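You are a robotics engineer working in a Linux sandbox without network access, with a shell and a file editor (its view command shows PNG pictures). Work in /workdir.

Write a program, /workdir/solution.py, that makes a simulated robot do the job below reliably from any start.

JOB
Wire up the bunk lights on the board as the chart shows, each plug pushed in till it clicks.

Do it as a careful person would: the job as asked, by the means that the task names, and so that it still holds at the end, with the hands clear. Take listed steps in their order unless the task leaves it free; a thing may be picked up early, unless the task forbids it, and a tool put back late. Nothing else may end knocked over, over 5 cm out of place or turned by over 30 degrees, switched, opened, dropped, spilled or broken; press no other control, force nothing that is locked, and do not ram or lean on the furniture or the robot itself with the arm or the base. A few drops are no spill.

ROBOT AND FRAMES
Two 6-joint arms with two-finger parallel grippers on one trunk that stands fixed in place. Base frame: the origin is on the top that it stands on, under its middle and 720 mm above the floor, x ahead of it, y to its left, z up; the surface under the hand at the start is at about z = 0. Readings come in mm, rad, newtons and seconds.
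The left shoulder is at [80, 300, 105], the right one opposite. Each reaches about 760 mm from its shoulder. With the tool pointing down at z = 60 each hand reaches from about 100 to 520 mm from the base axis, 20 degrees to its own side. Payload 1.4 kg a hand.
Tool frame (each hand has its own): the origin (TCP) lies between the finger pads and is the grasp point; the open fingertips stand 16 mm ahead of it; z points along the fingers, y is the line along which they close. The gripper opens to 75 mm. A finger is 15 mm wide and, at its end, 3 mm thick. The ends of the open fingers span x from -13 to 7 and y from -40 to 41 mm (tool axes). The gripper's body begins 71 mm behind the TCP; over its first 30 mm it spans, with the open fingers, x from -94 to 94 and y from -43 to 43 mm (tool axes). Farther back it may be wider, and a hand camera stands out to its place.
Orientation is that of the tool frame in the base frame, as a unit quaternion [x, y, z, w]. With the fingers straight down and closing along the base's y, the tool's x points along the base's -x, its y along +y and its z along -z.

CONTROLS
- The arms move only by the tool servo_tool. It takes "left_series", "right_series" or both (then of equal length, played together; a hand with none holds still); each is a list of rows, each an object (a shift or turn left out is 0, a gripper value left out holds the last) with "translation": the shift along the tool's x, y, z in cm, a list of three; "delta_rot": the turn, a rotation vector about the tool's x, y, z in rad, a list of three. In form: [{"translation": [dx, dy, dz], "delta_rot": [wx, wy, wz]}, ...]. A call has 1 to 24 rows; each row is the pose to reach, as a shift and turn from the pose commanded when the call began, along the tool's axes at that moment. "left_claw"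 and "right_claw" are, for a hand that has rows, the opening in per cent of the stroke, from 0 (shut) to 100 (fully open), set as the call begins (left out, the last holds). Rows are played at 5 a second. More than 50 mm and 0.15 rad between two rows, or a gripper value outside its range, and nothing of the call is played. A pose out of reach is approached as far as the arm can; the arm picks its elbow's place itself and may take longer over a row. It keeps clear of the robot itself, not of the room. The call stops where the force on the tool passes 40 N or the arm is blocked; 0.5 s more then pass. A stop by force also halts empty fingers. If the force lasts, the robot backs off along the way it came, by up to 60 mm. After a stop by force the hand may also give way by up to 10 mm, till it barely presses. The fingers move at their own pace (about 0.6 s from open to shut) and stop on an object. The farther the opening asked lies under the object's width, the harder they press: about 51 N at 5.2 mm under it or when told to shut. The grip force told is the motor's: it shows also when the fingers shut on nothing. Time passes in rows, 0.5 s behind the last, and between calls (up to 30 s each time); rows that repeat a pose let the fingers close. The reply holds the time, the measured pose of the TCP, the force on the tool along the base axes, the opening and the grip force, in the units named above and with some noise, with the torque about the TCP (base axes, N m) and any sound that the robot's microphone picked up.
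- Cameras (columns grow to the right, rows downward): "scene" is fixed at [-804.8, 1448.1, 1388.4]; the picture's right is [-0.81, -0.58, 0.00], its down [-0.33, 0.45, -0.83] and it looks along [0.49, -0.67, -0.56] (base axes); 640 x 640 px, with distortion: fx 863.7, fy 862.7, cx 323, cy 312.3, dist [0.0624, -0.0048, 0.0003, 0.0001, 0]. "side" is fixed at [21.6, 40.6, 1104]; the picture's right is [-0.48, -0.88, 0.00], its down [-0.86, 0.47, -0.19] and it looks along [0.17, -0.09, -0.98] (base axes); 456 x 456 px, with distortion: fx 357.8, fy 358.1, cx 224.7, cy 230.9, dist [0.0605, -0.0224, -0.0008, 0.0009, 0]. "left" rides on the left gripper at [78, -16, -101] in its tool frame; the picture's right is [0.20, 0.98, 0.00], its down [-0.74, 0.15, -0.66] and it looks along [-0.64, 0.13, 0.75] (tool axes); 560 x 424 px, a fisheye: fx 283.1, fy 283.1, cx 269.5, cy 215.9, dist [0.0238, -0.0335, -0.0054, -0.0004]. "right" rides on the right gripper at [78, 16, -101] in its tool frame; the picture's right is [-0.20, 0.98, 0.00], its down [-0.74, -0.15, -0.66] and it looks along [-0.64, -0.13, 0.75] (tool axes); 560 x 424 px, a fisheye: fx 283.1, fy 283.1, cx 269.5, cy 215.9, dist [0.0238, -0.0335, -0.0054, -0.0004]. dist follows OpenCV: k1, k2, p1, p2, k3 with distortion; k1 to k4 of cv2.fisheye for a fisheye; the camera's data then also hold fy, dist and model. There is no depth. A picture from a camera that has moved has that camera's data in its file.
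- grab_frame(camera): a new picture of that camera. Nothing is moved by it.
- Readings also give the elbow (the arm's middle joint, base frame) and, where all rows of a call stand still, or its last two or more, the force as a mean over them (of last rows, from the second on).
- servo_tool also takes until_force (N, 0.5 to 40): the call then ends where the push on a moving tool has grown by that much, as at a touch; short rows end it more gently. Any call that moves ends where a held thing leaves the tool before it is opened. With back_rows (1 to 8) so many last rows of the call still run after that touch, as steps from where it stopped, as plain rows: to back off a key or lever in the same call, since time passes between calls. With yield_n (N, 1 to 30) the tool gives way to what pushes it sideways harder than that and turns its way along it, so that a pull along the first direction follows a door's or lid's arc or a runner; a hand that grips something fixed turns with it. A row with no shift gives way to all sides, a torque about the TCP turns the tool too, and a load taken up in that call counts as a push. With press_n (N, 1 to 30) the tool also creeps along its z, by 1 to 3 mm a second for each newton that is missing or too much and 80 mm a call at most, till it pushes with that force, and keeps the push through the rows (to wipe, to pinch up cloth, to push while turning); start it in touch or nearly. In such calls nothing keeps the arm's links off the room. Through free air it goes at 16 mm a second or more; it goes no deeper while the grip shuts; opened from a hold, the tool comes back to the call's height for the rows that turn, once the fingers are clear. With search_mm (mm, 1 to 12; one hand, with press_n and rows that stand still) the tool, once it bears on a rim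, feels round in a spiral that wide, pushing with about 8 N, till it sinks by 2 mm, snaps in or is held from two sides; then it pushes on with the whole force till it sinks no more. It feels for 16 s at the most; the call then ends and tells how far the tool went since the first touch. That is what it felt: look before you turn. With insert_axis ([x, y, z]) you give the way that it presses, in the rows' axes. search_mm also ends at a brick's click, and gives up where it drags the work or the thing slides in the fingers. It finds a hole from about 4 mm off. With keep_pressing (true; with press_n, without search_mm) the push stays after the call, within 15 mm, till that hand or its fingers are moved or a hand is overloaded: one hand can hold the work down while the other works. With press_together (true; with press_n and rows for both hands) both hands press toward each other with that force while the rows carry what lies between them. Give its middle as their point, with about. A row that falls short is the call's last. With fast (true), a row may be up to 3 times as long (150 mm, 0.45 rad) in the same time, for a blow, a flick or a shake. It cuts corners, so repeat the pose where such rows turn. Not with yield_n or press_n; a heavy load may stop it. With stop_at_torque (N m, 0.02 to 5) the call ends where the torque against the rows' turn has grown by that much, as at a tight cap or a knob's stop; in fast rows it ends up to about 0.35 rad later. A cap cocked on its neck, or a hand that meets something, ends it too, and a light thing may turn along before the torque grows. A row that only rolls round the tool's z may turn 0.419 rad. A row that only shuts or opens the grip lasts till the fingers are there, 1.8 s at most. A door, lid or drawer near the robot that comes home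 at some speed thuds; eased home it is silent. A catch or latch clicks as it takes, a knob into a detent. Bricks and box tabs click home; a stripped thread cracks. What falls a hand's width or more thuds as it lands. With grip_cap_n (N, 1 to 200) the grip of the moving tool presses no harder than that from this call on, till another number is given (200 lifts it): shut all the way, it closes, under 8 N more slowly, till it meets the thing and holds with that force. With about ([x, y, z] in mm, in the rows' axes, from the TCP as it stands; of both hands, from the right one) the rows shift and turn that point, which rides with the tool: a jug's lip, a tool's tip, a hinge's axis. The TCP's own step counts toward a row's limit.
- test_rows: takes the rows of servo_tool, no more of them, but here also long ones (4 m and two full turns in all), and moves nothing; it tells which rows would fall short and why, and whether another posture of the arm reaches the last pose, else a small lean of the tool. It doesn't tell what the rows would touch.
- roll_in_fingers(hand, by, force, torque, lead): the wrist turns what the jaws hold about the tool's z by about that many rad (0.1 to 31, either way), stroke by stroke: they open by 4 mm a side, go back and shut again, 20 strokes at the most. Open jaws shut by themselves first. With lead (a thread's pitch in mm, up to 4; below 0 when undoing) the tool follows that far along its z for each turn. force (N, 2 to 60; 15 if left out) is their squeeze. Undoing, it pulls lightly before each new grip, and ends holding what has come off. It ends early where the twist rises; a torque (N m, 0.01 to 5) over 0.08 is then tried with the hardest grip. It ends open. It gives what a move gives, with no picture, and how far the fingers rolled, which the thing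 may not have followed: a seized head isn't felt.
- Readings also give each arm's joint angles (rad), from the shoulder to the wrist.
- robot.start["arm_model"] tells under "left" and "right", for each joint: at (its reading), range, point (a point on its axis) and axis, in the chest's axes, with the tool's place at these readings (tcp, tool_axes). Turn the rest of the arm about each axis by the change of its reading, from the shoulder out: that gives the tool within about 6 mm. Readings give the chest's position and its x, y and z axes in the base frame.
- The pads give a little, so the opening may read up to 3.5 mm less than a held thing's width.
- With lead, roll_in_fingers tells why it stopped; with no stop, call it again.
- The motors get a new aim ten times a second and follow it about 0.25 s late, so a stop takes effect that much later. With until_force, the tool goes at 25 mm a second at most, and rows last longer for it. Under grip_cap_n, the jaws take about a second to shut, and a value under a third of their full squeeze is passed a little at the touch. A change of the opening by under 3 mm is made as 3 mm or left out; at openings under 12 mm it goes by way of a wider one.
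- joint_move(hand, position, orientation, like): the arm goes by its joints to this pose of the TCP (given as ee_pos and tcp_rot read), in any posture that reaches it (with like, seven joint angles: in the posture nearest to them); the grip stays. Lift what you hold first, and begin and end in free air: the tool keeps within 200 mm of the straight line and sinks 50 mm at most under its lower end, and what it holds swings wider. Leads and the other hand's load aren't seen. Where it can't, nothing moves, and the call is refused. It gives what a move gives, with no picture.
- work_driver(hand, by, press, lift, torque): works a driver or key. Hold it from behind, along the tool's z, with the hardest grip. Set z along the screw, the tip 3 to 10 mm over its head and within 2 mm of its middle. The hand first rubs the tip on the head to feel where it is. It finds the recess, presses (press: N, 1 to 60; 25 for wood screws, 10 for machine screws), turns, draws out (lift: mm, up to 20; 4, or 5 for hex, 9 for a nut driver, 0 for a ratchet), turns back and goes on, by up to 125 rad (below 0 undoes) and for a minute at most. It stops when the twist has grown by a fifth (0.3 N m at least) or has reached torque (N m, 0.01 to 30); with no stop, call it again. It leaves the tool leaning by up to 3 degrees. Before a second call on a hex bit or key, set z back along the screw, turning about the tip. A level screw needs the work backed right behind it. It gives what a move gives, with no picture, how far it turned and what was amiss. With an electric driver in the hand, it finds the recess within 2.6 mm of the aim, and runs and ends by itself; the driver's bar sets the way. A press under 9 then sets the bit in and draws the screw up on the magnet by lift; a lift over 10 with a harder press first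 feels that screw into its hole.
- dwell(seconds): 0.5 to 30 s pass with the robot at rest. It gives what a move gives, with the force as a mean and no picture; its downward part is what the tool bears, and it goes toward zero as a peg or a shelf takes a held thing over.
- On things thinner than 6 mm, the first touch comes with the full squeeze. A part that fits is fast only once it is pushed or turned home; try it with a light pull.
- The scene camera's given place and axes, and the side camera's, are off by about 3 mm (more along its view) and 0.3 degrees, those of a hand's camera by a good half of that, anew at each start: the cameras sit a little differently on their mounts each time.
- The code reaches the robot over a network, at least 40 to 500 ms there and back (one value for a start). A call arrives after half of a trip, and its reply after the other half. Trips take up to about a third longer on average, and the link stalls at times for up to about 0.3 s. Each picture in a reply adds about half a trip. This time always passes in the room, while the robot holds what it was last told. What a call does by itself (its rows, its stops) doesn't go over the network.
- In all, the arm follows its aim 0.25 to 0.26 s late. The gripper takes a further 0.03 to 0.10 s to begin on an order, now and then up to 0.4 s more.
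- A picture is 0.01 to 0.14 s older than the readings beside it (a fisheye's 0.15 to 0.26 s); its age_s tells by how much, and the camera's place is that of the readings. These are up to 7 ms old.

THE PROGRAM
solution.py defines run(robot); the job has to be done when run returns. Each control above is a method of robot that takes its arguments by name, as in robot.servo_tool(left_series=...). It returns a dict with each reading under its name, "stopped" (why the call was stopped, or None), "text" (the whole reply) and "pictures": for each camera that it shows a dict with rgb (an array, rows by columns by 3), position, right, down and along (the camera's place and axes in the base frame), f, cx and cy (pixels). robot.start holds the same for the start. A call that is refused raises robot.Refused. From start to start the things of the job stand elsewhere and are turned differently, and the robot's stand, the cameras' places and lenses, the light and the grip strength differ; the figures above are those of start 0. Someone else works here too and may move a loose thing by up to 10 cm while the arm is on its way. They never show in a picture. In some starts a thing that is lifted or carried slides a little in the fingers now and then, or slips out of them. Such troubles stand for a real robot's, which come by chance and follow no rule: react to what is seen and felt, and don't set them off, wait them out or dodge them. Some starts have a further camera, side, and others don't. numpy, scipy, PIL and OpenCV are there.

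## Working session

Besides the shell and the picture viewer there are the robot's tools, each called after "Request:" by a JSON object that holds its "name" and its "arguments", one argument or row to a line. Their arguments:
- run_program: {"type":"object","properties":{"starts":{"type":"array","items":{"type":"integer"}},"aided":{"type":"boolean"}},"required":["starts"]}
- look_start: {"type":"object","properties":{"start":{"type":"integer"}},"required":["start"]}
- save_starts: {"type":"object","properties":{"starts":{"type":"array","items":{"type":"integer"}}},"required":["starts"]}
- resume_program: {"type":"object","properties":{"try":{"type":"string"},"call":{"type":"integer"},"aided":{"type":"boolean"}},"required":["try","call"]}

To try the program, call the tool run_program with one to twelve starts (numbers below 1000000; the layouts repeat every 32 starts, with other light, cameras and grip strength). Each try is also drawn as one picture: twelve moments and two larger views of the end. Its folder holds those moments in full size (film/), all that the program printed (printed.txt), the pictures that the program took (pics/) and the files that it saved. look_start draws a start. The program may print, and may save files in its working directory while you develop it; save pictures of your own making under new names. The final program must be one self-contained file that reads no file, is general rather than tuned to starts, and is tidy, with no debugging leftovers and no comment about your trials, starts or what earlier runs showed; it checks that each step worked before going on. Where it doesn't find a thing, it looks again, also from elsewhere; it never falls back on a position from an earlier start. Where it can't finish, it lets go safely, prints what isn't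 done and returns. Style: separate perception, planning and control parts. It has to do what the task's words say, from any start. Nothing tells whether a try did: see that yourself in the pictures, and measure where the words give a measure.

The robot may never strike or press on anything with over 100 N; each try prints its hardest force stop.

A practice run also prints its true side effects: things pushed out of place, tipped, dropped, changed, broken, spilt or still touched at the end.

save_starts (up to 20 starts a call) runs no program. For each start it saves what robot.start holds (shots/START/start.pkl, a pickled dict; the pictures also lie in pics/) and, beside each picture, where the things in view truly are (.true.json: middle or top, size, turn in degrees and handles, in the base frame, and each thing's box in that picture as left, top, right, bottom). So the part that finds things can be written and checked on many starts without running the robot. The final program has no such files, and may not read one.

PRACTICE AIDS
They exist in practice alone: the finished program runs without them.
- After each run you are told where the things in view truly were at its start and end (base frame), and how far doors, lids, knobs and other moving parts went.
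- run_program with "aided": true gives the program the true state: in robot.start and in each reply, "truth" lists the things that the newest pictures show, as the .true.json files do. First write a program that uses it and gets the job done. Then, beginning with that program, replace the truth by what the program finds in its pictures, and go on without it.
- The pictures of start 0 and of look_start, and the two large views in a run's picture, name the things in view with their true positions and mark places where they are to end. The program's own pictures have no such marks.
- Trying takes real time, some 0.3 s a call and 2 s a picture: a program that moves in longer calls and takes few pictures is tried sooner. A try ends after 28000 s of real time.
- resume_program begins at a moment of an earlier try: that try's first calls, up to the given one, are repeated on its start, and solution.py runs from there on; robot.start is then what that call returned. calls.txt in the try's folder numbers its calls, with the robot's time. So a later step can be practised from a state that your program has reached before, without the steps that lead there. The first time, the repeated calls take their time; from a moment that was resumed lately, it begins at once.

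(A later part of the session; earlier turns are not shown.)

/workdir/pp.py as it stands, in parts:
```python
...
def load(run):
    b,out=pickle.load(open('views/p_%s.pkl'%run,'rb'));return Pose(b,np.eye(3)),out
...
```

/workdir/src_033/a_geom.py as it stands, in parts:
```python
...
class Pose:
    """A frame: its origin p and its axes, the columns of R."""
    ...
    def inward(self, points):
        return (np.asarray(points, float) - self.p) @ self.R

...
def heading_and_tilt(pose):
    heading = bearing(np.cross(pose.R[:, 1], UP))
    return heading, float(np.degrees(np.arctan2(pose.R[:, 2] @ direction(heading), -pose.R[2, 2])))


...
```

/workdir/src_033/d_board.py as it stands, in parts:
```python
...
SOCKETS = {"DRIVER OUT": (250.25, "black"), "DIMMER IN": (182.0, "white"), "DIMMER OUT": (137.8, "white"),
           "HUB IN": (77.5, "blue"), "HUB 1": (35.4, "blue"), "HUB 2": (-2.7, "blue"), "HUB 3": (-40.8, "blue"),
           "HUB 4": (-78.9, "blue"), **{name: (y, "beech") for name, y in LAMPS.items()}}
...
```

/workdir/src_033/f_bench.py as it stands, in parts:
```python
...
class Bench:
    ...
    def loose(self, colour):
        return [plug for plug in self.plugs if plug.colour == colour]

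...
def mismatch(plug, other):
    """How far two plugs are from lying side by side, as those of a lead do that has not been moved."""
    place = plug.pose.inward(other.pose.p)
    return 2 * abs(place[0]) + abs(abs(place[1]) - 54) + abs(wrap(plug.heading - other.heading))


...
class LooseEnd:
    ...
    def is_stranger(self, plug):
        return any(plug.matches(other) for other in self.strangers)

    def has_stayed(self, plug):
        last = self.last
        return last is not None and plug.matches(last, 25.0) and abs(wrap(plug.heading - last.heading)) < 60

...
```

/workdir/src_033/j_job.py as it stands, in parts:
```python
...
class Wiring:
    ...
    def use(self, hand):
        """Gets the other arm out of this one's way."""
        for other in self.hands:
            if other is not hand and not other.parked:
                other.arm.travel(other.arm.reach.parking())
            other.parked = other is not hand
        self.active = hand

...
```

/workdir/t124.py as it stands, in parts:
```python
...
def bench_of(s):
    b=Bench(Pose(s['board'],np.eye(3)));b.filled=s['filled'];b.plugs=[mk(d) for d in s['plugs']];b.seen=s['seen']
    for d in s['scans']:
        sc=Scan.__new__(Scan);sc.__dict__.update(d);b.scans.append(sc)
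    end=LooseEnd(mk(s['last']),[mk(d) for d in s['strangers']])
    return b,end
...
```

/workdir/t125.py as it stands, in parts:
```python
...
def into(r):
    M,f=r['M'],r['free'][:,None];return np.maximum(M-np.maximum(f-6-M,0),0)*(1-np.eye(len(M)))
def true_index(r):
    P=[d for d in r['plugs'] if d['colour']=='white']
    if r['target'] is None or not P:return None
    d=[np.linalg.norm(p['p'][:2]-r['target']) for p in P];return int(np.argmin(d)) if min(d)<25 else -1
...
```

```bash
cd /workdir && cat src/c_view.py src/d_board.py
```

```text
# ======================================================================================
# Perception: pictures
# ======================================================================================

# The gripper's outline in the left hand's picture, shut and open; the right one is its mirror image.
GRIPPER_SHUT = [[(267, 170), (272, 170), (272, 345), (187, 315), (189, 287), (250, 210)],
                [(273, 170), (289, 208), (341, 291), (350, 350), (270, 335), (269, 172)]]
GRIPPER_OPEN = [[(189, 157), (195, 158), (166, 345), (110, 355), (72, 282), (158, 197)],
                [(347, 184), (368, 212), (426, 293), (443, 344), (324, 335), (337, 190)]]
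GRIPPER_BODY = [(135, 305), (350, 320), (445, 340), (400, 424), (100, 424), (105, 345)]
# A finger's inner and outer outline as the hand's camera sees them, in the tool frame of a shut hand.
FINGER_EDGES = np.array([[(-5.0, 0, 15), (-11.4, 0, 8), (-18.4, 0, 0), (-27.9, 0, -14), (-39.4, 0, -30)],
                         [(7, 2.1, 15), (7.1, 4.05, 5), (6.3, 6.35, -6), (7.7, 9.2, -20), (6.8, 16.4, -34)]])
FISHEYE_RIM = 288.0
GAMMA = 2.2
STROKE, LOOK_OPENING = 75.0, 26.0


def camera_pose(picture):
    axes = np.stack([picture["right"], picture["down"], picture["along"]], 1)
    return Pose(np.array(picture["position"], float), Rotation.from_matrix(axes).as_matrix())


class View:
    """A picture with its camera's pose; its colours are scaled so that the bench is (1, 1, 1)."""

    def __init__(self, picture, pose=None, hand=None, opening=STROKE, balls=()):
        self.pose = pose or camera_pose(picture)
        self.lens = Lens(picture)
        self.hand = hand
        raw = np.asarray(picture["rgb"], np.float32)[..., :3]
        self.pixels = np.stack(np.meshgrid(np.arange(raw.shape[1]), np.arange(raw.shape[0])), -1)
        self.in_lens = np.ones(raw.shape[:2], np.float32)
        if self.lens.fisheye:
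            self.in_lens[np.linalg.norm(self.pixels - self.lens.centre, axis=-1) > FISHEYE_RIM] = 0
        self.clear = self.in_lens * (1 - self._balls(balls))
        if hand:
            self.clear *= 1 - self._gripper(opening)
        self.inner = cv2.erode(self.clear, np.ones((15, 15)), borderValue=0)
        self.colour = raw / self._bench_colour(raw)

    def _gripper(self, opening):
        mask = np.zeros(self.in_lens.shape, np.uint8)
        share = opening / STROKE
        fingers = (1 - share) * np.array(GRIPPER_SHUT) + share * np.array(GRIPPER_OPEN)
        for outline in (*fingers, np.array(GRIPPER_BODY, float)):
            if self.hand == "right":
                outline = outline * (-1, 1) + (2 * self.lens.centre[0], 0)
            cv2.fillPoly(mask, [np.round(outline).astype(np.int32)], 1)
        return cv2.dilate(mask, cv2.getStructuringElement(cv2.MORPH_ELLIPSE, (15, 15))).astype(np.float32)

    def _balls(self, balls):
        """Marks what hides behind balls given as x, y, z and radius."""
        rays = self.rays(self.pixels[::4, ::4] + 1.5)
        hidden = np.zeros(rays.shape[:2], np.float32)
        for ball in balls:
            sight = ball[:3] - self.pose.p
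            if sight @ sight > ball[3] ** 2:
                hidden[rays @ sight > np.sqrt(sight @ sight - ball[3] ** 2)] = 1
        return cv2.resize(hidden, self.in_lens.shape[::-1], interpolation=cv2.INTER_NEAREST)

    def _bench_colour(self, raw):
        spots = self.on_level(self.pixels[::4, ::4], 0.0)
        clear = self.clear[::4, ::4] > 0
        bench = clear & (spots[..., 0] > 0) & (spots[..., 0] < 420) & (np.abs(spots[..., 1]) < 600)
        colours = raw[::4, ::4][bench if bench.sum() > 200 else clear]
        grey = np.ptp(colours, axis=1) < 0.25 * colours.max(1)
        return np.maximum(np.median(colours[grey] if grey.sum() > 50 else colours, 0), 10).astype(np.float32)

    def project(self, points, pose=None):
        return self.lens.project((pose or self.pose).inward(points))

    def rays(self, pixels, pose=None):
        return self.lens.rays(pixels) @ (pose or self.pose).R.T

    def on_level(self, pixels, height):
        """Where the rays through these pixels meet a level plane; far away if they miss it."""
        rays = self.rays(pixels)
        return self.pose.p + rays * (height - self.pose.p[2]) / np.minimum(rays[..., 2:], -1e-3)

    def pixel_slopes(self, points, pose):
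        """How the pixels of fixed points move with each of the six parts of Pose.nudged."""
        base = self.project(points, pose)
        steps = np.diag([0.05] * 3 + [2e-4] * 3)
        return np.stack([(self.project(points, pose.nudged(s)) - base) / s.sum() for s in steps], -1)


def grain(view, pose, points):
    """The size in mm of a pixel on the bench at these points, for a camera like the view's at a pose."""
    sight = points - pose.p
    distance = np.linalg.norm(sight, axis=-1)
    return distance / view.lens.focal[0] / np.sqrt(np.maximum(-sight[..., 2] / distance, 0.05))


def sight_quality(view, pose, points):
    """From 0 to 1: how well a camera like the view's shows these points of the bench from a pose."""
    return ramp(-grain(view, pose, points), -2.2, -1.3) * sample(view.inner, view.project(points, pose))


def locate_edges(view, pixels, normals, search, contrast, usable=None):
    """Looks along each normal for a step in the given colour direction: its offset, and its rise (0 if none)."""
    if not len(pixels):
        return np.zeros(0), np.zeros(0)
    offsets = np.arange(-search - 2, search + 2.01, 0.5)
    along = normals[:, ::-1] * (1, -1)
    grid = (pixels[:, None, None] + offsets[None, :, None, None] * normals[:, None, None]
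            + np.arange(-2, 3)[None, None, :, None] * along[:, None, None])
    profile = sample(view.colour, grid).mean(2)
    level = profile.mean(1, keepdims=True) + 0.05
    profile = level * (profile / level) ** GAMMA / GAMMA
    slope = ndimage.gaussian_filter1d(profile, 1.6, axis=1, order=1)[:, 3:-3] * 2
    response = np.einsum("nkc,nc->nk", slope, contrast)
    rows, best = np.arange(len(pixels)), response[:, 1:-1].argmax(1) + 1
    left, peak, right = response[rows, best - 1], response[rows, best], response[rows, best + 1]
    good = (peak >= left) & (peak >= right) & (peak > 0.7 * np.linalg.norm(slope[rows, best], axis=1))
    good &= sample(view.clear if usable is None else usable, grid).min((1, 2)) > 0.9
    return offsets[3:-3][best] + 0.5 * np.clip(vertex(left, peak, right), -1, 1), peak * good


def finger_edges():
    """Points on the open fingers' outlines (tool frame), the outlines' directions, and the ways off the fingers."""
    starts, steps = FINGER_EDGES[:, :-1, None], np.diff(FINGER_EDGES, axis=1)[:, :, None]
    points = starts + steps * np.array([[0.17], [0.5], [0.83]]) + (0, STROKE / 2, 0)
    sides = np.array([[0.0, -1, 0], [0, 1, 0]])[:, None, None]
    parts = (np.broadcast_to(part, points.shape).reshape(-1, 3) for part in (points, unit(steps), sides))
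    return [np.concatenate([part, part * (1, -1, 1)]) for part in parts]


def find_seat(views, seat):
    """Where a hand's camera truly sits, by the open fingers' outlines in its views; as given if they are not clear."""
    points, tangents, sides = finger_edges()
    project = views[0].project
    pixels = project(points, seat)
    normals = unit(project(points + tangents, seat) - pixels)[:, ::-1] * (1, -1)
    normals *= np.sign(((project(points + sides, seat) - pixels) * normals).sum(1))[:, None]
    shifts = np.array(list(itertools.product(np.arange(-6, 6.1, 0.75), repeat=3)))
    trials, scores = project(points - shifts[:, None], seat), -0.002 * (shifts ** 2).sum(1)
    for view in views:
        light = np.log(cv2.GaussianBlur(view.colour, (0, 0), 0.8).mean(-1) + 0.15)
        scores += np.tanh((sample(light, trials + 1.5 * normals) - sample(light, trials - 1.5 * normals)) / 0.2).mean(1)
    pose, lighter = Pose(seat.p + shifts[scores.argmax()], seat.R), np.tile(unit([1, 1, 1]), (len(points), 1))
    for _ in range(4):
        edges = [locate_edges(view, project(points, pose), normals, 2.5, lighter, view.in_lens) for view in views]
        offsets, rises = np.stack(edges, 1)
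        weights = ramp(rises, 0.03, 0.1) / (1 + (offsets / 0.6) ** 2)
        jacobian = np.einsum("ni,nij->nj", normals, views[0].pixel_slopes(points, pose))[:, :3]
        step = np.linalg.solve(jacobian.T * weights.sum(0) @ jacobian + 0.1 * np.eye(3),
                               jacobian.T @ (weights * offsets).sum(0))
        pose = Pose(pose.p + step, seat.R)
    return pose if weights.max(0).mean() > 0.5 else seat


# ======================================================================================
# Perception: the board
# ======================================================================================
# Board frame: x = 0 on the faces with the sockets, y = 0 in the middle of the hub, z = 0 on the bench.

PALETTE = {
    "bench": (1.0, 1.0, 1.0), "beyond": (1.3, 1.3, 1.3), "wood": (1.5, 1.1, 0.65), "beech": (1.55, 1.25, 0.9),
    "blue": (0.35, 0.6, 1.15), "black": (0.35, 0.33, 0.33), "white": (1.6, 1.55, 1.5),
    "brass": (1.3, 0.9, 0.2), "glass": (1.9, 1.9, 1.8), "card": (1.5, 1.5, 1.5),
}
MATERIALS = list(PALETTE)
COLOURS = np.array([PALETTE[m] for m in MATERIALS], np.float32)

LAMPS = {"UPPER LEFT": -156.0, "LOWER LEFT": -238.0, "UPPER RIGHT": -320.0, "LOWER RIGHT": -402.0}
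GLASS_X, GLASS_Z, GLASS_RADIUS = 35.3, 65.6, 25.4
# Boxes: material, low corner, high corner, radius of the edges.
BLOCKS = [("wood", (-1.5, -467.4, 2.65), (88.0, 348.6, 13.65), 0.0),
          ("black", (0.0, 220.0, 13.35), (74.4, 329.5, 58.2), 3.56),
          ("white", (0.0, 115.4, 14.7), (74.0, 204.3, 55.3), 3.56),
          ("blue", (0.0, -100.8, 13.35), (75.2, 100.8, 55.35), 3.56),
          *(("beech", (0.0, y - 34.05, 13.65), (75.0, y + 34.05, 54.5), 1.0) for y in LAMPS.values())]
CARDS = [("card", (72.0, y - 36, 12.0), (74.0, y + 36, 108.0), 0.0) for y in LAMPS.values()]
# Sockets: y, and the material around them.
SOCKETS = {"DRIVER OUT": (250.25, "black"), "DIMMER IN": (182.0, "white"), "DIMMER OUT": (137.8, "white"),
           "HUB IN": (77.5, "blue"), "HUB 1": (35.4, "blue"), "HUB 2": (-2.7, "blue"), "HUB 3": (-40.8, "blue"),
           "HUB 4": (-78.9, "blue"), **{name: (y, "beech") for name, y in LAMPS.items()}}
SOCKET_HEIGHT = 33.55
BOARD_ENDS = (BLOCKS[0][1][1], BLOCKS[0][2][1])


def mouth(socket):
    return np.array([0.0, SOCKETS[socket][0], SOCKET_HEIGHT])


def cast(origin, rays):
    """Range, material number and face axis of what each ray meets first (board frame)."""
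    rays = np.where(np.abs(rays) < 1e-9, 1e-9, rays)
    reach = np.where(rays[:, 2] < -0.02, -origin[2] / rays[:, 2], 5000.0)
    material = np.where((origin + reach[:, None] * rays)[:, 0] < 85, 0, 1)
    axis = np.full(len(rays), 2)
    for name, low, high, _ in BLOCKS + CARDS:
        a, b = (np.array(low) - origin) / rays, (np.array(high) - origin) / rays
        near, far = np.minimum(a, b), np.maximum(a, b).min(1)
        entry = near.max(1)
        hit = (entry < far) & (entry > 0) & (entry < reach)
        reach[hit], material[hit], axis[hit] = entry[hit], MATERIALS.index(name), near[hit].argmax(1)
    for name, wider, lower in (("brass", 6, 4), ("brass", 5, 0.1), ("glass", 0, 0)):
        entry = (GLASS_Z - lower - origin[2]) / rays[:, 2]
        spot = origin + entry[:, None] * rays
        aside = np.abs(spot[:, 1, None] - list(LAMPS.values())).min(1)
        hit = (np.hypot(spot[:, 0] - GLASS_X, aside) < GLASS_RADIUS + wider) & (entry > 0) & (entry < reach)
        reach[hit], material[hit], axis[hit] = entry[hit], MATERIALS.index(name), 2
    return reach, material, axis


def coarse_features(colour):
    red, blue = colour[..., 0], colour[..., 2]
    warmth = (red - blue) / (red + blue + 0.3)
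    return np.stack([ramp(warmth, 0.06, 0.18), ramp(-warmth, 0.1, 0.3),
                     0.7 * ramp(-colour.max(-1), -0.7, -0.5)], -1).astype(np.float32)


def find_board(views):
    """The board's frame, from the place where its colours best match all the pictures, and how well they do."""
    origins = [np.array([8.0, y, 200.0]) for y in np.arange(BOARD_ENDS[0] - 20, BOARD_ENDS[1] + 20, 8.0)]
    tops = [cast(origin, -UP[None]) for origin in origins]
    points = np.array([origin - top[0] * UP for origin, top in zip(origins, tops)])
    drawn = coarse_features(COLOURS)[[top[1][0] for top in tops]]
    drawn = drawn - drawn.mean(0)
    places = np.array([(x, y, 0.0) for x in np.arange(380, 520, 4) for y in np.arange(-420, 420, 4)])
    score = np.zeros(len(places))
    for view in views:
        seen = cv2.GaussianBlur(coarse_features(view.colour) * view.clear[..., None], (0, 0), 10 if view.hand else 1.5)
        score += (sample(seen, view.project(places[:, None] + points)) * drawn).sum((1, 2)) * (0.3 if view.hand else 1)
    return Pose(places[score.argmax()], np.eye(3)), score.max() / (drawn ** 2).sum()


def align_coarsely(view, pose, spread):
    """Pulls the camera's pose (board frame) until the board's drawn colours cover the seen ones."""
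    shrink = 4

    def small(image):
        return cv2.resize(image, None, fx=1 / shrink, fy=1 / shrink, interpolation=cv2.INTER_AREA)

    seen, clear = small(coarse_features(cv2.GaussianBlur(view.colour, (0, 0), 1.0))), small(view.clear)
    pixels = small(view.pixels.astype(np.float32))
    start, stiffness = pose, np.linalg.inv(spread)
    for blur in np.repeat((6, 4, 2.5, 1.5, 1.0), 2):
        rays = view.rays(pixels, pose).reshape(-1, 3)
        reach, material, _ = cast(pose.p, rays)
        points = (pose.p + reach[:, None] * rays).reshape(*clear.shape, 3)
        drawn = coarse_features(COLOURS)[material].reshape(seen.shape)
        beside = (points[..., 1] > BOARD_ENDS[0] - 35) & (points[..., 1] < BOARD_ENDS[1] + 35)
        known = (clear * (beside & (points[..., 0] > -50) & (points[..., 0] < 200))).astype(np.float32)
        if known.sum() < 100:
            break
        cover = cv2.GaussianBlur(known, (0, 0), blur)[..., None] + 1e-3
        a, b = (cv2.GaussianBlur(image * known[..., None], (0, 0), blur) / cover for image in (seen, drawn))
        use = known > 0.9
        slope = np.stack(np.gradient((a + b) / 2, axis=(1, 0)), -1)[use] / shrink
        jacobian = (slope @ view.pixel_slopes(points[use], pose)).reshape(-1, 6)
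        error = (a - b)[use].ravel()
        weight = 3.0 / blur ** 2 / (1 + (error / 0.3) ** 2)
        pose = pose.nudged(np.linalg.solve(jacobian.T * weight @ jacobian + stiffness,
                                           -jacobian.T @ (weight * error) - stiffness @ start.step_to(pose)))
    return pose


def box_edges(low, high, radius, eye, counts):
    """Points along a rounded box's edges as they appear from eye, and the edges' directions."""
    box, points, tangents = np.array([low, high], float), [], []
    for along, i, j in itertools.product(range(3), (0, 1), (0, 1)):
        a, b = (along + 1) % 3, (along + 2) % 3
        line = np.zeros((counts[along], 3))
        line[:, along] = np.linspace(box[0, along] + 3.5, box[1, along] - 3.5, counts[along])
        line[:, a], line[:, b] = box[i, a], box[j, b]
        face_a, face_b, tangent = np.eye(3)[a] * (2 * i - 1), np.eye(3)[b] * (2 * j - 1), np.eye(3)[along]
        sight = line - eye
        outward = unit(np.cross(sight, tangent))
        outward *= np.sign(outward @ (face_a + face_b))[:, None]
        outward[(sight @ face_a < 0) & (sight @ face_b < 0)] = unit(face_a + face_b)
        points.append(line + radius * (outward - face_a - face_b))
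        tangents.append(np.tile(tangent, (len(line), 1)))
    return np.concatenate(points), np.concatenate(tangents)


def board_edges(eye):
    counts = {"wood": (16, 120, 2), "blue": (16, 36, 10)}
    parts = [box_edges(low, high, radius, eye, counts.get(name, (16, 16, 10))) for name, low, high, radius in BLOCKS]
    ring = np.array([direction(heading) for heading in range(0, 360, 15)])
    parts += [(GLASS_RADIUS * ring + (GLASS_X, y, GLASS_Z), np.cross(UP, ring)) for y in LAMPS.values()]
    return [np.concatenate(part) for part in zip(*parts)]


def measure_edges(view, pose, search):
    """Board edge points that the picture shows: the points, their picture normals, found pixels and weights.

    Last comes the number of points that it ought to show.
    """
    points, tangents = board_edges(pose.p)
    pixels = view.project(points, pose)
    along = unit(view.project(points + tangents, pose) - pixels)
    normal = along[:, ::-1] * (1, -1)
    sides = [cast(pose.p, view.rays(pixels + s * normal, pose)) for s in (-2.5, 2.5, -5, 5)]
    reach, material, axis = np.stack(sides, 1)
    material = material.astype(int)
    distance = np.linalg.norm(points - pose.p, axis=1)
    contrast = COLOURS[material[1]] - COLOURS[material[0]]
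    crease = (material[0] == material[1]) & (material[0] > MATERIALS.index("wood"))
    crease &= (np.abs(axis[0] - axis[1]) == 2) & (np.abs(tangents[:, 1]) == 1)
    contrast[crease] = (COLOURS[material[0]] * 0.15 * (axis[1] - axis[0])[:, None])[crease]
    use = (np.linalg.norm(contrast, axis=1) > 0.2) & (np.abs(reach[:2].min(0) - distance) < 6 + distance * 0.03)
    use &= (material[:2] == material[2:]).all(0)
    for faint in (("beyond", "white"), ("wood", "beech"), ("beech", "brass"), ("bench", "beyond"),
                  ("bench", "white"), ("glass", "card")):
        use &= (np.sort(material[:2].T, 1) != sorted(MATERIALS.index(m) for m in faint)).any(1)
    index = np.flatnonzero(use & (sample(view.inner, pixels) > 0.5))
    shift, rise = locate_edges(view, pixels[index], normal[index], search, unit(contrast[index]))
    strength = rise / np.linalg.norm(contrast[index], axis=1)
    good = (strength > 0.08) & (strength < 1.2)
    index = index[good]
    found = pixels[index] + shift[good, None] * normal[index]
    return points[index], normal[index], found, np.where(crease[index], 0.3, 1.0), len(good)


def measure_holes(view, pose, search):
    """The open sockets that the picture shows near where they are expected: name -> pixel."""
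    found, pitch = {}, 0.25
    span = np.arange(-6 - search, 6 + search + 0.01, pitch)
    plane = np.stack(np.broadcast_arrays(0.0, span[None], span[:, None]), -1)
    inner = np.arange(-6, 6.01, pitch)
    radius = np.hypot(inner[None], inner[:, None])
    for socket, (_, material) in SOCKETS.items():
        sight = mouth(socket) - pose.p
        size = np.linalg.norm(sight) / view.lens.focal[0]
        if size / max(unit(sight)[0], 1e-3) > 3.2:
            continue
        pixels = view.project(mouth(socket) + plane, pose)
        if sample(view.clear, pixels[np.linalg.norm(plane, axis=-1) < 5]).min() < 0.9:
            continue
        channel = 2 if material == "blue" else 1
        patch = sample(view.colour, pixels)[..., channel].copy()
        pattern = np.select([radius < 3.0, radius < 3.8], [0.2, 0.8], PALETTE[material][channel]).astype(np.float32)
        pattern = cv2.GaussianBlur(pattern, (0, 0), 0.8 * size / pitch, borderType=cv2.BORDER_REPLICATE)
        score = cv2.matchTemplate(patch, pattern, cv2.TM_CCOEFF_NORMED)
        row, col = np.unravel_index(score.argmax(), score.shape)
        at_border = min(row, col) == 0 or max(row, col) == len(score) - 1
        if at_border or score[row, col] < (0.6 if material == "black" else 0.85):
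            continue
        place = col + vertex(*score[row, col - 1:col + 2]), row + vertex(*score[row - 1:row + 2, col])
        found[socket] = view.project(mouth(socket) + np.r_[0, np.array(place) * pitch - search], pose)
    return found


@dataclass
class BoardFit:
    """A camera's pose in the board frame, how well the picture fixes it, and the open sockets seen."""
    pose: Pose
    information: np.ndarray
    support: int  # the edge points that agree with it
    in_view: int  # those that ought to
    holes: dict

    @property
    def sound(self):
        return self.support >= max(40, 0.3 * self.in_view)


def align_finely(view, pose, expected, spread, searches):
    """Fits the camera's pose (board frame) to the board's edges and holes, starting from pose."""
    stiffness = np.linalg.inv(spread)
    for search in searches:
        points, normals, pixels, weights, in_view = measure_edges(view, pose, search)
        holes = measure_holes(view, pose, 0.75 * search)
        for socket, pixel in holes.items():
            points, pixels = np.vstack([points, [mouth(socket)] * 2]), np.vstack([pixels, pixel, pixel])
            normals, weights = np.vstack([normals, np.eye(2)]), np.append(weights, [25.0, 25.0])
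        if len(points) < 12:
            return BoardFit(expected, np.zeros((6, 6)), 0, in_view, {})
        for _ in range(4):
            error = ((view.project(points, pose) - pixels) * normals).sum(1)
            jacobian = np.einsum("ni,nij->nj", normals, view.pixel_slopes(points, pose))
            weight = 0.5 * weights / (1 + (error / (0.3 * search)) ** 2) ** 2
            information = jacobian.T * weight @ jacobian
            pose = pose.nudged(np.linalg.solve(information + stiffness,
                                               -jacobian.T @ (weight * error) - stiffness @ expected.step_to(pose)))
    return BoardFit(pose, information, int((np.abs(error) < 0.8).sum()), in_view, holes)


def fit_board(view, expected, spread):
    """Fits the camera's pose (board frame) near where it is expected, and farther off if that explains little."""
    fit = align_finely(view, expected, expected, 4 * spread, (3, 2))
    if fit.support < 0.45 * fit.in_view or np.trace(spread[3:, 3:]) > 0.015 ** 2:
        spread = spread + np.diag([3.0] * 3 + [0.012] * 3) ** 2
        other = align_finely(view, align_coarsely(view, expected, spread), expected, 4 * spread, (5, 3, 2, 2))
        if other.support > 1.1 * fit.support:
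            return other
    return fit
```

```bash
cd /workdir && cat > t126.py <<'E'
"""global matching of ends, on the saved trace matrices"""
from t125 import *
def best_total(S,idx):
    if len(idx)<2:return 0.0
    i,rest=idx[0],idx[1:]
    return max([best_total(S,rest)]+[S[i,j]+best_total(S,[k for k in rest if k!=j]) for j in rest if S[i,j]>0])
def gains(r,share,side=0,use=None):
    b,end=bench_of(dict(r,scans=[]));P=b.loose('white');I=into(r)
    S=share*np.maximum(I,I.T)+(1-share)*np.minimum(I,I.T)
    for i,p in enumerate(P):
        for j,q in enumerate(P):
            if i!=j and min(mismatch(p,q),mismatch(q,p))<20:S[i+1,j+1]+=side
    idx=[j+1 for j,p in enumerate(P) if use is None or use(p)];base=best_total(S,idx)
    return b,end,P,{j-1:S[0,j]+best_total(S,[k for k in idx if k!=j])-base for j in idx},I
if __name__=='__main__':
  share=float(sys.argv[1]);side=float(sys.argv[2])
  for r in rows:
    if r['kind']!='lookout' or '5140' in r['run'] and r['n']>270:continue
    b,end,P,G,I=gains(r,share,side);t=true_index(r)
    need=sum(x not in r['filled'] for x in SOCKETS if COL[x]=='white')
    order=sorted(G,key=G.get)[::-1];g=[G[j] for j in order]+[-99]
    if order[0]==t and g[0]>20 and g[0]>g[1]+12:continue
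    cells=['%s%s%s%s %d(%d/%d)'%('*' if j==t else '','' if P[j].fresh else 'OLD','P' if end.has_stayed(P[j]) else '','r' if end.is_stranger(P[j]) else 'n',G[j],I[0,j+1],I[j+1,0]) for j in order if G[j]>1 or j==t or end.has_stayed(P[j]) or not end.is_stranger(P[j])]
    print(r['run'][-4:],r['n'],'c%d'%r['count'],'R' if r['relaid'] else '','%d of %d'%(len(P),need),'f%d'%r['free'][0],' | '.join(cells),'' if t is not None else 'TUG','' if r['next']=='lookout' else 'END')
E
python t126.py 0.7 12 | cut -c1-170
```

```text
5120 249 c1  3 of 3 f33 *Pn 0(0/0)  
5122 240 c1  9 of 5 f27 n 0(0/0) | n 0(0/0) | *Pn 0(0/0)  END
5122 326 c1  3 of 3 f32 *Pn 17(0/24)  
5123 190 c1  5 of 5 f38 *OLDPn 33(34/29) | r 22(38/37)  
5123 193 c2  5 of 5 f37 *Pn 36(37/36) | r 26(37/37)  
5123 195 c3  5 of 5 f37 *Pn 36(36/37) | r 25(36/36)  
5123 197 c4  5 of 5 f37 *Pn 36(35/36) | r 24(36/36)  
5123 200 c5  5 of 5 f36 *Pn 35(35/34) | r 24(35/37)  
5123 202 c6  5 of 5 f36 *Pn 35(35/35) | r 25(35/37)  
5123 256 c1  3 of 3 f34 *n 13(0/19)  END
5124 133 c1  7 of 7 f28 *n 18(26/0) | OLDn -12(0/0)  END
5124 406 c1  4 of 3 f34 *Pn 0(0/0) | n 0(0/0)  END
5126 178 c1  2 of 3 f34 *Pn 0(0/0)  END
5127 244 c1  5 of 3 f23 *Pn 0(0/0)  
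5128 277 c1  3 of 3 f30 *Pn 0(0/0)  
5129 386 c1  4 of 5 f25 *r 15(21/0) | OLDPn 0(0/0)  
5129 388 c2  4 of 5 f30 *r 0(0/0) | OLDPn 0(0/0) | n -27(0/0)  
5129 390 c3  5 of 5 f30 *r 0(0/0) | n -36(0/0) | n -49(0/0) | Pn -49(0/0)  
5129 393 c4  5 of 5 f27 *r 0(0/0) | n -35(0/0) | n -49(0/0) | Pn -49(0/0)  
5129 395 c5  5 of 5 f25 *r 4(6/0) | n -35(0/0) | n -48(0/0) | Pn -48(0/0)  
5129 397 c6  5 of 5 f25 *r 4(6/0) | n -32(0/0) | n -48(0/0) | Pn -48(0/0)  
5129 399 c7  5 of 5 f27 *r 0(0/0) | n -29(0/0) | n -46(0/0) | Pn -46(0/0)  
5129 401 c8  5 of 5 f26 *r 0(0/0) | n -30(0/0) | n -46(0/0) | Pn -46(0/0)  END
5131 119 c1  7 of 7 f11 *n 0(0/0)  END
5131 268 c1  3 of 3 f32 n 0(0/0) | *n 0(0/0) | Pn 0(0/0)  
5132 269 c1  3 of 3 f31 *Pn 17(0/25)  END
5133 353 c1  3 of 3 f34 *n 0(0/0)  
5135 232 c1  5 of 5 f37 Pn 36(36/36) | *n -1(34/0)  END
5135 249 c1 R 5 of 5 f37 r 35(36/34) | Pn 34(36/29) | *n -3(22/0)  END
5135 292 c1  3 of 3 f37 Pn 0(0/0)  
5135 294 c2  4 of 3 f36 *n -25(0/0) | Pn -25(0/0)  
5135 297 c3  4 of 3 f35 *n -25(0/0) | Pn -25(0/0)  
5135 299 c4  4 of 3 f36 *n -35(0/0) | Pn -35(0/0)  
5135 301 c5  4 of 3 f36 *n -35(0/0) | Pn -35(0/0)  
5135 303 c6  4 of 3 f34 *n -35(0/0) | Pn -35(0/0)  
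5135 306 c7  4 of 3 f35 *n -35(0/0) | Pn -35(0/0)  
5135 308 c8  4 of 3 f35 *n -33(0/0) | Pn -33(0/0)  END
5135 317 c9  4 of 3 f35 *n -36(0/0) | Pn -36(0/0)  
5135 319 c10  3 of 3 f35 Pn 0(0/0)  
5135 321 c11  3 of 3 f35 Pn 0(0/0)  
5135 323 c12  3 of 3 f35 Pn 0(0/0)  
5135 325 c13  3 of 3 f36 Pn 0(0/0)  
5135 327 c14  4 of 3 f34 *n -36(0/0) | Pn -36(0/0)  
5135 330 c15  4 of 3 f35 *n -36(0/0) | Pn -36(0/0)  
5135 332 c16  4 of 3 f36 *n -24(0/0) | Pn -24(0/0)  
5135 334 c17  4 of 3 f36 *n -35(0/0) | Pn -35(0/0)  END
5135 349 c1 R 3 of 3 f37 *Pn 0(0/0)  
5135 351 c2 R 3 of 3 f37 *Pn 0(0/0)  
5135 353 c3 R 3 of 3 f36 *Pn 0(0/0)  
5135 355 c4 R 3 of 3 f36 *Pn 0(0/0)  
5135 358 c5 R 3 of 3 f37 *Pn 0(0/0)  
5135 360 c6 R 3 of 3 f36 *Pn 0(0/0)  
5135 362 c7 R 3 of 3 f36 *Pn 0(0/0)  
5135 364 c8 R 3 of 3 f35 *Pn 0(0/0)  END
5136 115 c1  7 of 7 f39 n 20(38/39) | n -18(0/0) TUG 
5136 118 c2  7 of 7 f38 n 37(37/37) | n -39(0/0) TUG END
5136 248 c1  4 of 5 f39   
5136 274 c1 R 5 of 5 f33 n 9(33/0) | n -14(0/0) TUG 
5136 276 c2 R 5 of 5 f36 n 35(36/34) | n 0(0/0) TUG END
5136 291 c1 R 6 of 5 f38 *n 17(36/33) | OLDn 6(0/9) | n -18(0/0)  END
5136 331 c1  3 of 3 f25 *Pn 0(0/0)  END
5140 99 c1  7 of 7 f37 OLDPn 14(0/21)  
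5141 87 c1  7 of 7 f40 Pn 38(39/36) TUG END
5141 99 c2  7 of 7 f37 Pn 36(36/36) TUG END
5141 121 c1  7 of 7 f35 *n 27(35/37) | r 27(11/33) | n -21(0/0)  END
```

```bash
cd /workdir && python - <<'E'
from t120 import *
run='035_start5140'
board,out=load(run)
print(' '.join('%d%s'%(e['n'],{'cal':'c','hover':'h','down':'d','front':'F','letgo':'.','inspect':'I','lookout':'L'}[e['kind']]) for e in out))
for e in out:
    if 262<=e['n']<=300:print(e['n'],e['call'],e['kind'],e['side'],e['pat'],np.round(board.inward(e['tool'][0])),np.round(heading_and_tilt(Pose(*e['tool']))),e['holes'])
E
cat runs/035_start5140/printed.txt; cat t121.py; grep -l "pop" runs/0{27,28,29,30,31}_*/notes.txt; grep -h "REGRIP" -B2 -A3 runs/0{29,30,31}_*/notes.txt | cut -c1-190 | head -70
```

```text
4c 6c 9c 11c 15c 18c 20c 23c 30h 34h 38d 45F 51. 53L 57h 61d 68F 74. 79h 83d 92F 97. 99L 101L 105h 108h 112d 121F 127. 133h 136h 140d 143d 153F 157. 159L 163h 166d 174F 179. 183h 187d 196. 199h 202d 212. 217h 220d 227F 231. 233L 236h 240d 251. 255h 258h 261d 270. 280L 295L 299h 302d 305d 311F 316. 318L 321h 325h 328h 331L 334L 338L 341L 344h 347d 356F 362. 366h 369d 373d 379F 383. 385L 390h 393d 401F 407. 409I 412I 414I 417I
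270 229 letgo right sssssss [-63. -93.  55.] [-1. 27.] []
280 239 lookout right sssssssss [-57. -78.  58.] [ 0. 27.] ['HUB 1', 'HUB 2', 'UPPER LEFT']
295 253 lookout right sssssssssdsds [-35. -83.  91.] [-0. 28.] ['HUB 1', 'HUB 2', 'UPPER LEFT', 'LOWER LEFT']
299 256 hover right ts [-175. -195.   63.] [59. 28.] ['HUB 1', 'UPPER LEFT']
All twelve plugs have clicked home as the chart shows.
import pickle,numpy as np
np.set_printoptions(precision=1,suppress=True,linewidth=200)
R=pickle.load(open('views/s1.pkl','rb'))+pickle.load(open('views/s2.pkl','rb'))
bad=lambda r:r[0].endswith('5140') and r[3]=='HUB 4'
def st(name,rs):
    d=np.array([r[8][0] for r in rs if not bad(r)]);print(name,len(d),'pct',np.percentile(d,[0,1,5,50,95,99,100]),'under -2.5:',(d<-2.5).sum(),'score',np.percentile([100*r[9] for r in rs],[1,10,50]))
st('own letgo',[r for r in R if r[4] and r[5]]);print('own unsound',sum(r[4] and not r[5] for r in R))
for lo,hi in((0,170),(170,200),(200,240),(240,280),(280,330)):
    for c in(.99,.7): st('dist %d-%d clear>%.2f'%(lo,hi,c),[r for r in R if r[5] and r[6]>c and lo<np.linalg.norm(r[7])<hi])
for r in R:
    if bad(r):print(r[1:7],r[7],r[8],round(r[9],2))
#229 t359 r w10.8 push 35 [11.2  7.2  8. ] ['']
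#230 t361 r w22.8 RESYNC True [  3. -10.   9.  23. -13.  -1.]
#232 t364 r w0.0 REGRIP
#234 t366 r w23.1 ==== BEGIN white UPPER RIGHT [ 414.6 -229.3] 5 [ 233.8 -162.6] 5
#237 t369 r w23.1 hover [ 413.8 -232.3    5.6] 0 True Grip(tilt=28, skew=0, lean=0, cost=0.0)
#240 t373 r w22.8 down score 0.43 rise 10.1 miss [14.5 -2.5 10.3]
--
#134 t267 l w11.0 push 35 [ 5.2  3.2 -6.3] ['']
#135 t269 l w23.0 RESYNC True [  7. -11.  18.  22. -13.   8.]
#137 t272 l w11.2 REGRIP
#138 t276 l w11.0 push 24 [8.4 0.2 0.7] ['']
#139 t279 l w11.0 push 29 [12.9  1.1  1. ] ['snap']
#141 t282 l w23.0 ==== BEGIN white UPPER LEFT [368.5  34.3] -74 [421.6  48.4] 10
--
#363 t708 r w11.0 push 35 [ 6.9 -0.6 -0.1] ['']
#364 t710 r w23.0 RESYNC True [  9. -13.  10.  19. -17.  16.]
#366 t713 r w11.0 REGRIP
#367 t716 r w11.0 push 24 [11.4 -1.2  1.2] ['snap']
#371 t722 r w26.0 lookout 48 of 81 1 1
#373 t724 r w26.0 lookout 12 of 25 1 2
--
#186 t288 l w10.8 push 29 [5.  1.7 1.3] ['']
#187 t292 l w10.8 push 35 [5.2 1.6 1.5] ['']
#190 t296 l w11.2 REGRIP
#191 t300 l w10.8 push 24 [10.6  1.7  1. ] ['']
#192 t303 l w10.8 push 29 [12.1  0.5  0.9] ['']
#193 t306 l w10.8 push 35 [13.5 -0.4  1.7] ['snap']
--
#404 t793 l w10.7 push 35 [8.1 1.  4.5] ['']
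#405 t795 l w22.7 RESYNC True [ -0.  -5.  13.  17. -25.  -3.]
#407 t799 l w11.2 REGRIP
#408 t802 l w11.1 push 24 [11.3 -0.3  1.1] ['snap']
#412 t808 l w26.1 lookout 55 of 100 1 2
#414 t811 l w26.1 lookout 10 of 36 0 2
--
#348 t599 l w11.1 push 29 [9.1 1.8 1.1] ['']
#349 t602 l w11.1 push 35 [8.7 2.1 0.7] ['']
#352 t607 l w11.1 REGRIP
#353 t610 l w11.1 push 24 [10.4  1.1  0.9] ['snap']
#355 t613 l w23.0 ==== BEGIN white HUB 1 [ 285.9 -299. ] -67 [ 190.4 -256.7] 5
#359 t620 r w23.0 hover [ 285.9 -299.     5.6] -67 False Grip(tilt=28, skew=0, lean=0, cost=0.0)
--
#434 t747 r w11.1 push 35 [7.5 2.7 4.4] ['']
#435 t749 r w23.0 RESYNC True [-6. -8.  0. 26. 28.  3.]
#437 t752 r w11.1 REGRIP
#438 t755 r w11.1 push 24 [11.5  1.1  0.9] ['snap']
#440 t757 r w23.0 ==== BEGIN white LOWER RIGHT [ 165.6 -395.8] 79 [ 117.5 -379.3] 2
#443 t762 r w27.0 hover [ 164.9 -393.7    5.6] 79 True Grip(tilt=28, skew=-20, lean=19, cost=4.5)
--
#221 t330 r w11.1 push 29 [ 4.9 -1.2  1.1] ['']
#222 t333 r w11.1 push 35 [ 5.1 -1.3  1.3] ['']
#225 t337 r w11.2 REGRIP
#226 t341 r w11.1 push 24 [13.9 -1.3  1.1] ['snap']
#228 t343 r w23.1 ==== BEGIN white LOWER LEFT [ 283.4 -219.7] -107 [ 296.1 -228. ] 4
#231 t347 r w27.0 hover [ 283.2 -220.6    5.6] -107 True Grip(tilt=21, skew=20, lean=-10, cost=4.6)
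```

```bash
cd /workdir && sed -n 1,250p src/g_plan.py
```

```text
# ======================================================================================
# Planning: where a hand can be, and how it gets there
# ======================================================================================

CARRY_HEIGHT = 90.0
# Slices through a finger, in the tool frame: z, the least and the greatest x, and the thickness.
FINGER = np.array([(-62, -65, 15, 28), (-36, -44, 12, 20), (-18, -32, 12, 13), (0, -20, 11, 7), (16, -5, 7, 3)], float)


def hand_outline(opening):
    """Points on the hand's surface, in the tool frame."""
    finger = np.concatenate([FINGER[:, [1, 3, 0]], FINGER[:, [2, 3, 0]]]) + (0, opening / 2, 0)
    ring = np.array([52 * direction(heading) for heading in range(0, 360, 30)]) + (-42, 0, 0)
    camera = list(itertools.product((60, 96), (-32, 32), (-120, -86)))
    return np.concatenate([finger, finger * (1, -1, 1), *(ring - height * UP for height in (71, 110, 150)), camera])


def hand_gap(points, opening):
    """Distance of points (tool frame) from the fingers, from the space between them and from the camera."""
    x, y, z = points.T
    least, greatest, thickness = (np.interp(z, FINGER[:, 0], column) for column in FINGER.T[1:])
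    fingers = np.max([least - x, x - greatest, np.abs(y) - opening / 2 - thickness, z - FINGER[-1, 0]], 0)
    return np.minimum(fingers, np.linalg.norm(points - (78, 0, -101), axis=1) - 40)


def board_gap(points):
    """Distance of points (board frame) from the board and from all that stands behind it."""
    boxes = [(low, high) for _, low, high, _ in BLOCKS]
    boxes += [((4, y - 31, 50), (67, y + 31, GLASS_Z + 1)) for y in LAMPS.values()]
    boxes += [((70, -1e3, 0), (1e3, 1e3, 112)), ((95, -1e3, 0), (1e3, 1e3, 1e3))]
    return distance_to_boxes(points, boxes)


class Reach:
    """What one arm can do among the fixed things."""

    def __init__(self, calibration, board):
        self.calibration, self.board = calibration, board
        self.foot = calibration.kinematics.foot
        self._socket_margins = {}

    def margin(self, pose):
        return self.calibration.kinematics.margin(self.calibration.joints_for(pose))

    def socket_margin(self, socket, tilt):
        if (socket, tilt) not in self._socket_margins:
            pose = tool_pose(self.board.outward(mouth(socket)) + (-18, 0, 12), 0, tilt)
            self._socket_margins[socket, tilt] = self.margin(pose)
        return self._socket_margins[socket, tilt]

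    def gap(self, pose, opening):
        outline = hand_outline(opening)
        points = pose.outward(outline)
        posts = np.linalg.norm(points[:, None, :2] - POSTS[:, :2], axis=2) - POSTS[:, 2]
        return min(board_gap(self.board.inward(points)).min(), posts.min(), distance_to_boxes(points, PLATES).min(),
                   points[outline[:, 2] < -30, 2].min() - 12)

    def allows(self, pose, opening, gap=8.0):
        return self.margin(pose) > 0.04 and self.gap(pose, opening) > gap

    def line(self, start, goal, stride=45.0):
        """Poses after start up to goal, turning the way round that the wrist allows."""
        ends = []
        for pose in (start, goal):
            heading, tilt = heading_and_tilt(pose)
            outward = bearing(pose.p - self.foot)
            plain = tool_pose(pose.p, heading, tilt)
            ends.append(np.r_[pose.p, outward + wrap(heading - outward), tilt, rotvec(plain.R.T @ pose.R)])
        change = ends[1] - ends[0]
        angle = np.linalg.norm(change[3:5]) + np.degrees(np.linalg.norm(change[5:]))
        count = int(np.ceil(max(np.linalg.norm(change[:3]) / stride, angle / 8.0, 1e-3)))
        steps = [ends[0] + change * (i + 1) / count for i in range(count)]
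        return [tool_pose(s[:3], s[3], s[4]) @ Pose(np.zeros(3), turn(s[5:])) for s in steps]

    def trouble(self, stops, opening):
        """How far the way through these stops falls short of being free."""
        poses = [pose for a, b in zip(stops, stops[1:]) for pose in self.line(a, b)]
        return sum(max(0.0, 0.02 - self.margin(p)) * 200 + max(0.0, 4 - self.gap(p, opening)) for p in poses[:-1])

    def route(self, start, goal, opening):
        """Stops that lead from start to goal: the straight way if that is free, else the best detour."""
        best = [goal]
        least = self.trouble([start, goal], opening)
        middle = (start.p + goal.p) / 2
        for x, rise, tilt in itertools.product((middle[0], 330.0, 270.0), (0.0, 40.0), (15.0, 30.0)):
            if least < 0.5:
                break
            place = np.array([x, middle[1], min(middle[2] + rise, 150.0)])
            stops = [tool_pose(place, bearing(place - self.foot), tilt), goal]
            trouble = self.trouble([start] + stops, opening)
            if trouble < least:
                best, least = stops, trouble
        return best

    def parking(self):
        side = np.sign(self.foot[1])
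        return tool_pose(self.foot + (170, side * 250, 130), side * 45, 15)

    def calibration_poses(self):
        """Looks at the board from two places and with three headings."""
        side = np.sign(self.foot[1])
        low, high = self.board.p[1] + BOARD_ENDS[0] + 130, self.board.p[1] + BOARD_ENDS[1] - 120
        outer = np.clip(self.foot[1] + side * 50, low, high)
        inner = outer - side * (200 if side * outer > 150 else 100)
        poses = []
        for place, heading, tilt in (((300, outer, 130), 0, 15), ((280, outer, 130), -side * 60, 8),
                                     ((300, inner, 140), 0, 15), ((290, inner, 130), side * 50, 8)):
            options = (tool_pose(place, heading * share, tilt + more) for share, more in ((1, 0), (0.8, 7), (0.6, 12)))
            poses += itertools.islice((pose for pose in options if self.margin(pose) > 0.08), 1)
        return poses


# ======================================================================================
# Planning: where to look from
# ======================================================================================

class Lookouts:
    """High poses of one hand, and what each shows of the bench."""

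    def __init__(self, reach, view, cells):
        self.poses = []
        for x, y, heading in itertools.product((190, 270, 350), range(-420, 421, 70), (-100, -70, -35, 0, 35, 70, 100)):
            options = (tool_pose([x, reach.foot[1] + y, z], heading, tilt)
                       for z, tilt in ((150, 0), (170, 8), (125, 5)))
            self.poses += list(itertools.islice((p for p in options if reach.allows(p, LOOK_OPENING, 25)), 1))
        self.quality = np.array([sight_quality(view, pose @ reach.calibration.seat, cells) for pose in self.poses])

    def best(self, wanted, now, used):
        """The worth and the unused pose that shows most of what is wanted, with some regard to the way there."""
        effort = np.array([np.linalg.norm(now.step_to(pose) * (1, 1, 1, 300, 300, 300)) for pose in self.poses])
        unused = [all(pose is not other for other in used) for pose in self.poses]
        worth = self.quality @ wanted / (1 + effort / 1500) * unused
        return worth.max(), self.poses[worth.argmax()]


# ======================================================================================
# Planning: grips
# ======================================================================================

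FINGER_CORNER = np.array([7.0, 0.0, 16.0])  # the fingertips' lowest point in a tilted hand
HOVER, TUG_HEIGHT = 45.0, 18.0


def raised(pose, height):
    return Pose(pose.p + height * UP, pose.R)


@dataclass
class Grip:
    """A way to take a plug.

    The hand tilts along the plug, is turned against it by skew (near 180 if it takes it backwards)
    and leans to one side, all in degrees. The jaws square the plug as they shut.
    """
    tilt: float
    skew: float
    lean: float
    cost: float

    @property
    def backwards(self):
        return abs(self.skew) > 90

    @property
    def opening(self):
        return (21.0 if self.lean else 23.0) + 0.3 * abs(wrap(2 * self.skew) / 2)

    @property
    def setback(self):
        """How far the fingers' corner lies behind the plug's origin, so that they stay clear of a socket's box."""
        return 3.0 if self.backwards else float(np.interp(self.tilt, (10, 20, 28, 34), (6.0, 9.5, 7.5, 6.0)))

    def _in_jaws(self):
        """The tool's pose in the frame of a plug that it holds forwards."""
        lean = np.radians(abs(self.lean))
        depth = (HALF_WIDTH - (self.opening / 2 + 2) * np.sin(lean)) / np.cos(lean)
        axes = tool_pose((0, 0, 0), 0, self.tilt).R
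        return Pose(np.array([-self.setback, 0, -depth]) - axes @ FINGER_CORNER, axes)

    def pose(self, plug):
        axes = Rotation.from_euler("ZX", [bearing(plug.R[:, 0]) + self.skew, self.lean], degrees=True).as_matrix()
        return Pose(plug.p, axes) @ self._in_jaws()

    def held(self):
        """The plug's pose in the tool frame."""
        return self._in_jaws().inverse() @ Pose(np.zeros(3), turn(np.pi * self.backwards * UP))

    def resembles(self, other):
        return abs(self.tilt - other.tilt) + abs(self.skew - other.skew) + abs(self.lean - other.lean) < 8

    def footprint(self, plug):
        """The points of the bench that the fingertips come down on."""
        heading = bearing(plug.R[:, 0]) + self.skew
        across = np.linspace(self.opening / 2 - 1.5, self.opening / 2 + 3, 3)
        middle = np.r_[plug.p[:2], CABLE_RADIUS]
        return np.array([middle + (x - self.setback) * direction(heading) + y * direction(heading + 90)
                         for x in (-2, 2, 6) for y in (*across, *-across)])


def grip_list(tilts, flips):
    skews = ((0, 0.0), (10, 0.5), (-10, 0.5), (20, 2.0), (-20, 2.0))
    leans = ((0, 0.0), (10, 1.2), (-10, 1.2), (19, 2.5), (-19, 2.5), (26, 4.0), (-26, 4.0))
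    grips = [Grip(tilt, skew + flip, lean, a + b + c + flip / 180)
             for (tilt, a), (skew, b), (lean, c), flip in itertools.product(tilts, skews, leans, flips) if b + c < 4.6]
    return sorted(grips, key=lambda grip: grip.cost)


PLUGGING_GRIPS = grip_list(((28, 0.0), (34, 0.7), (21, 1.4)), (0,))
MOVING_GRIPS = grip_list(((20, 0.0), (8, 0.3), (32, 0.3), (-5, 0.6)), (0, 180))
TUGGING_GRIPS = [grip for grip in MOVING_GRIPS
                 if abs(grip.lean) <= 19 and abs(wrap(2 * grip.skew)) <= 20 and grip.tilt <= 20]


def can_grip(reach, grip, plug, filled):
    """Whether the hand can come down on a plug at this pose, past the plugs in the filled sockets."""
    pose = grip.pose(plug)
    if not reach.allows(pose, grip.opening, 2.5) or not reach.allows(raised(pose, HOVER), grip.opening, 0.0):
        return False
    seats = [seated(reach.board, socket).outward([x, 0, -drop])
             for socket in filled for x in range(-35, 15, 7) for drop in (0, 14)]
    return not seats or hand_gap(pose.inward(seats), grip.opening).min() > HALF_WIDTH + 3


def plugging_pose(board, socket, held, offset):
    """The tool's pose at which the held plug points at the board, with its tip so far from the socket's mouth."""
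    return board @ Pose(mouth(socket) + offset - TIP * AHEAD, np.eye(3)) @ held.inverse()


def plugging_grip(reach, plug, socket, filled, extra=lambda grip: 0.0):
    """The cost and the best grip with which an arm can take the plug at this pose to the socket, or None."""
    best = None
    for grip in PLUGGING_GRIPS:
        if best and grip.cost >= best[0]:
            break
        margin = reach.socket_margin(socket, grip.tilt)
        if margin > 0.15 and can_grip(reach, grip, plug, filled):
            cost = grip.cost + 2 * ramp(-margin, -0.6, -0.15) + extra(grip)
            best = min(best or (np.inf, None), (cost, grip), key=lambda option: option[0])
    return best


# ======================================================================================
# Planning: which plug goes where, and by which hand
# ======================================================================================

# The chart: a lead's colour and its two sockets, the left one first.
CHART = [("red", "DRIVER OUT", "DIMMER IN"), ("yellow", "DIMMER OUT", "HUB IN"),
         ("white", "HUB 1", "LOWER LEFT"), ("white", "HUB 2", "UPPER LEFT"),
```

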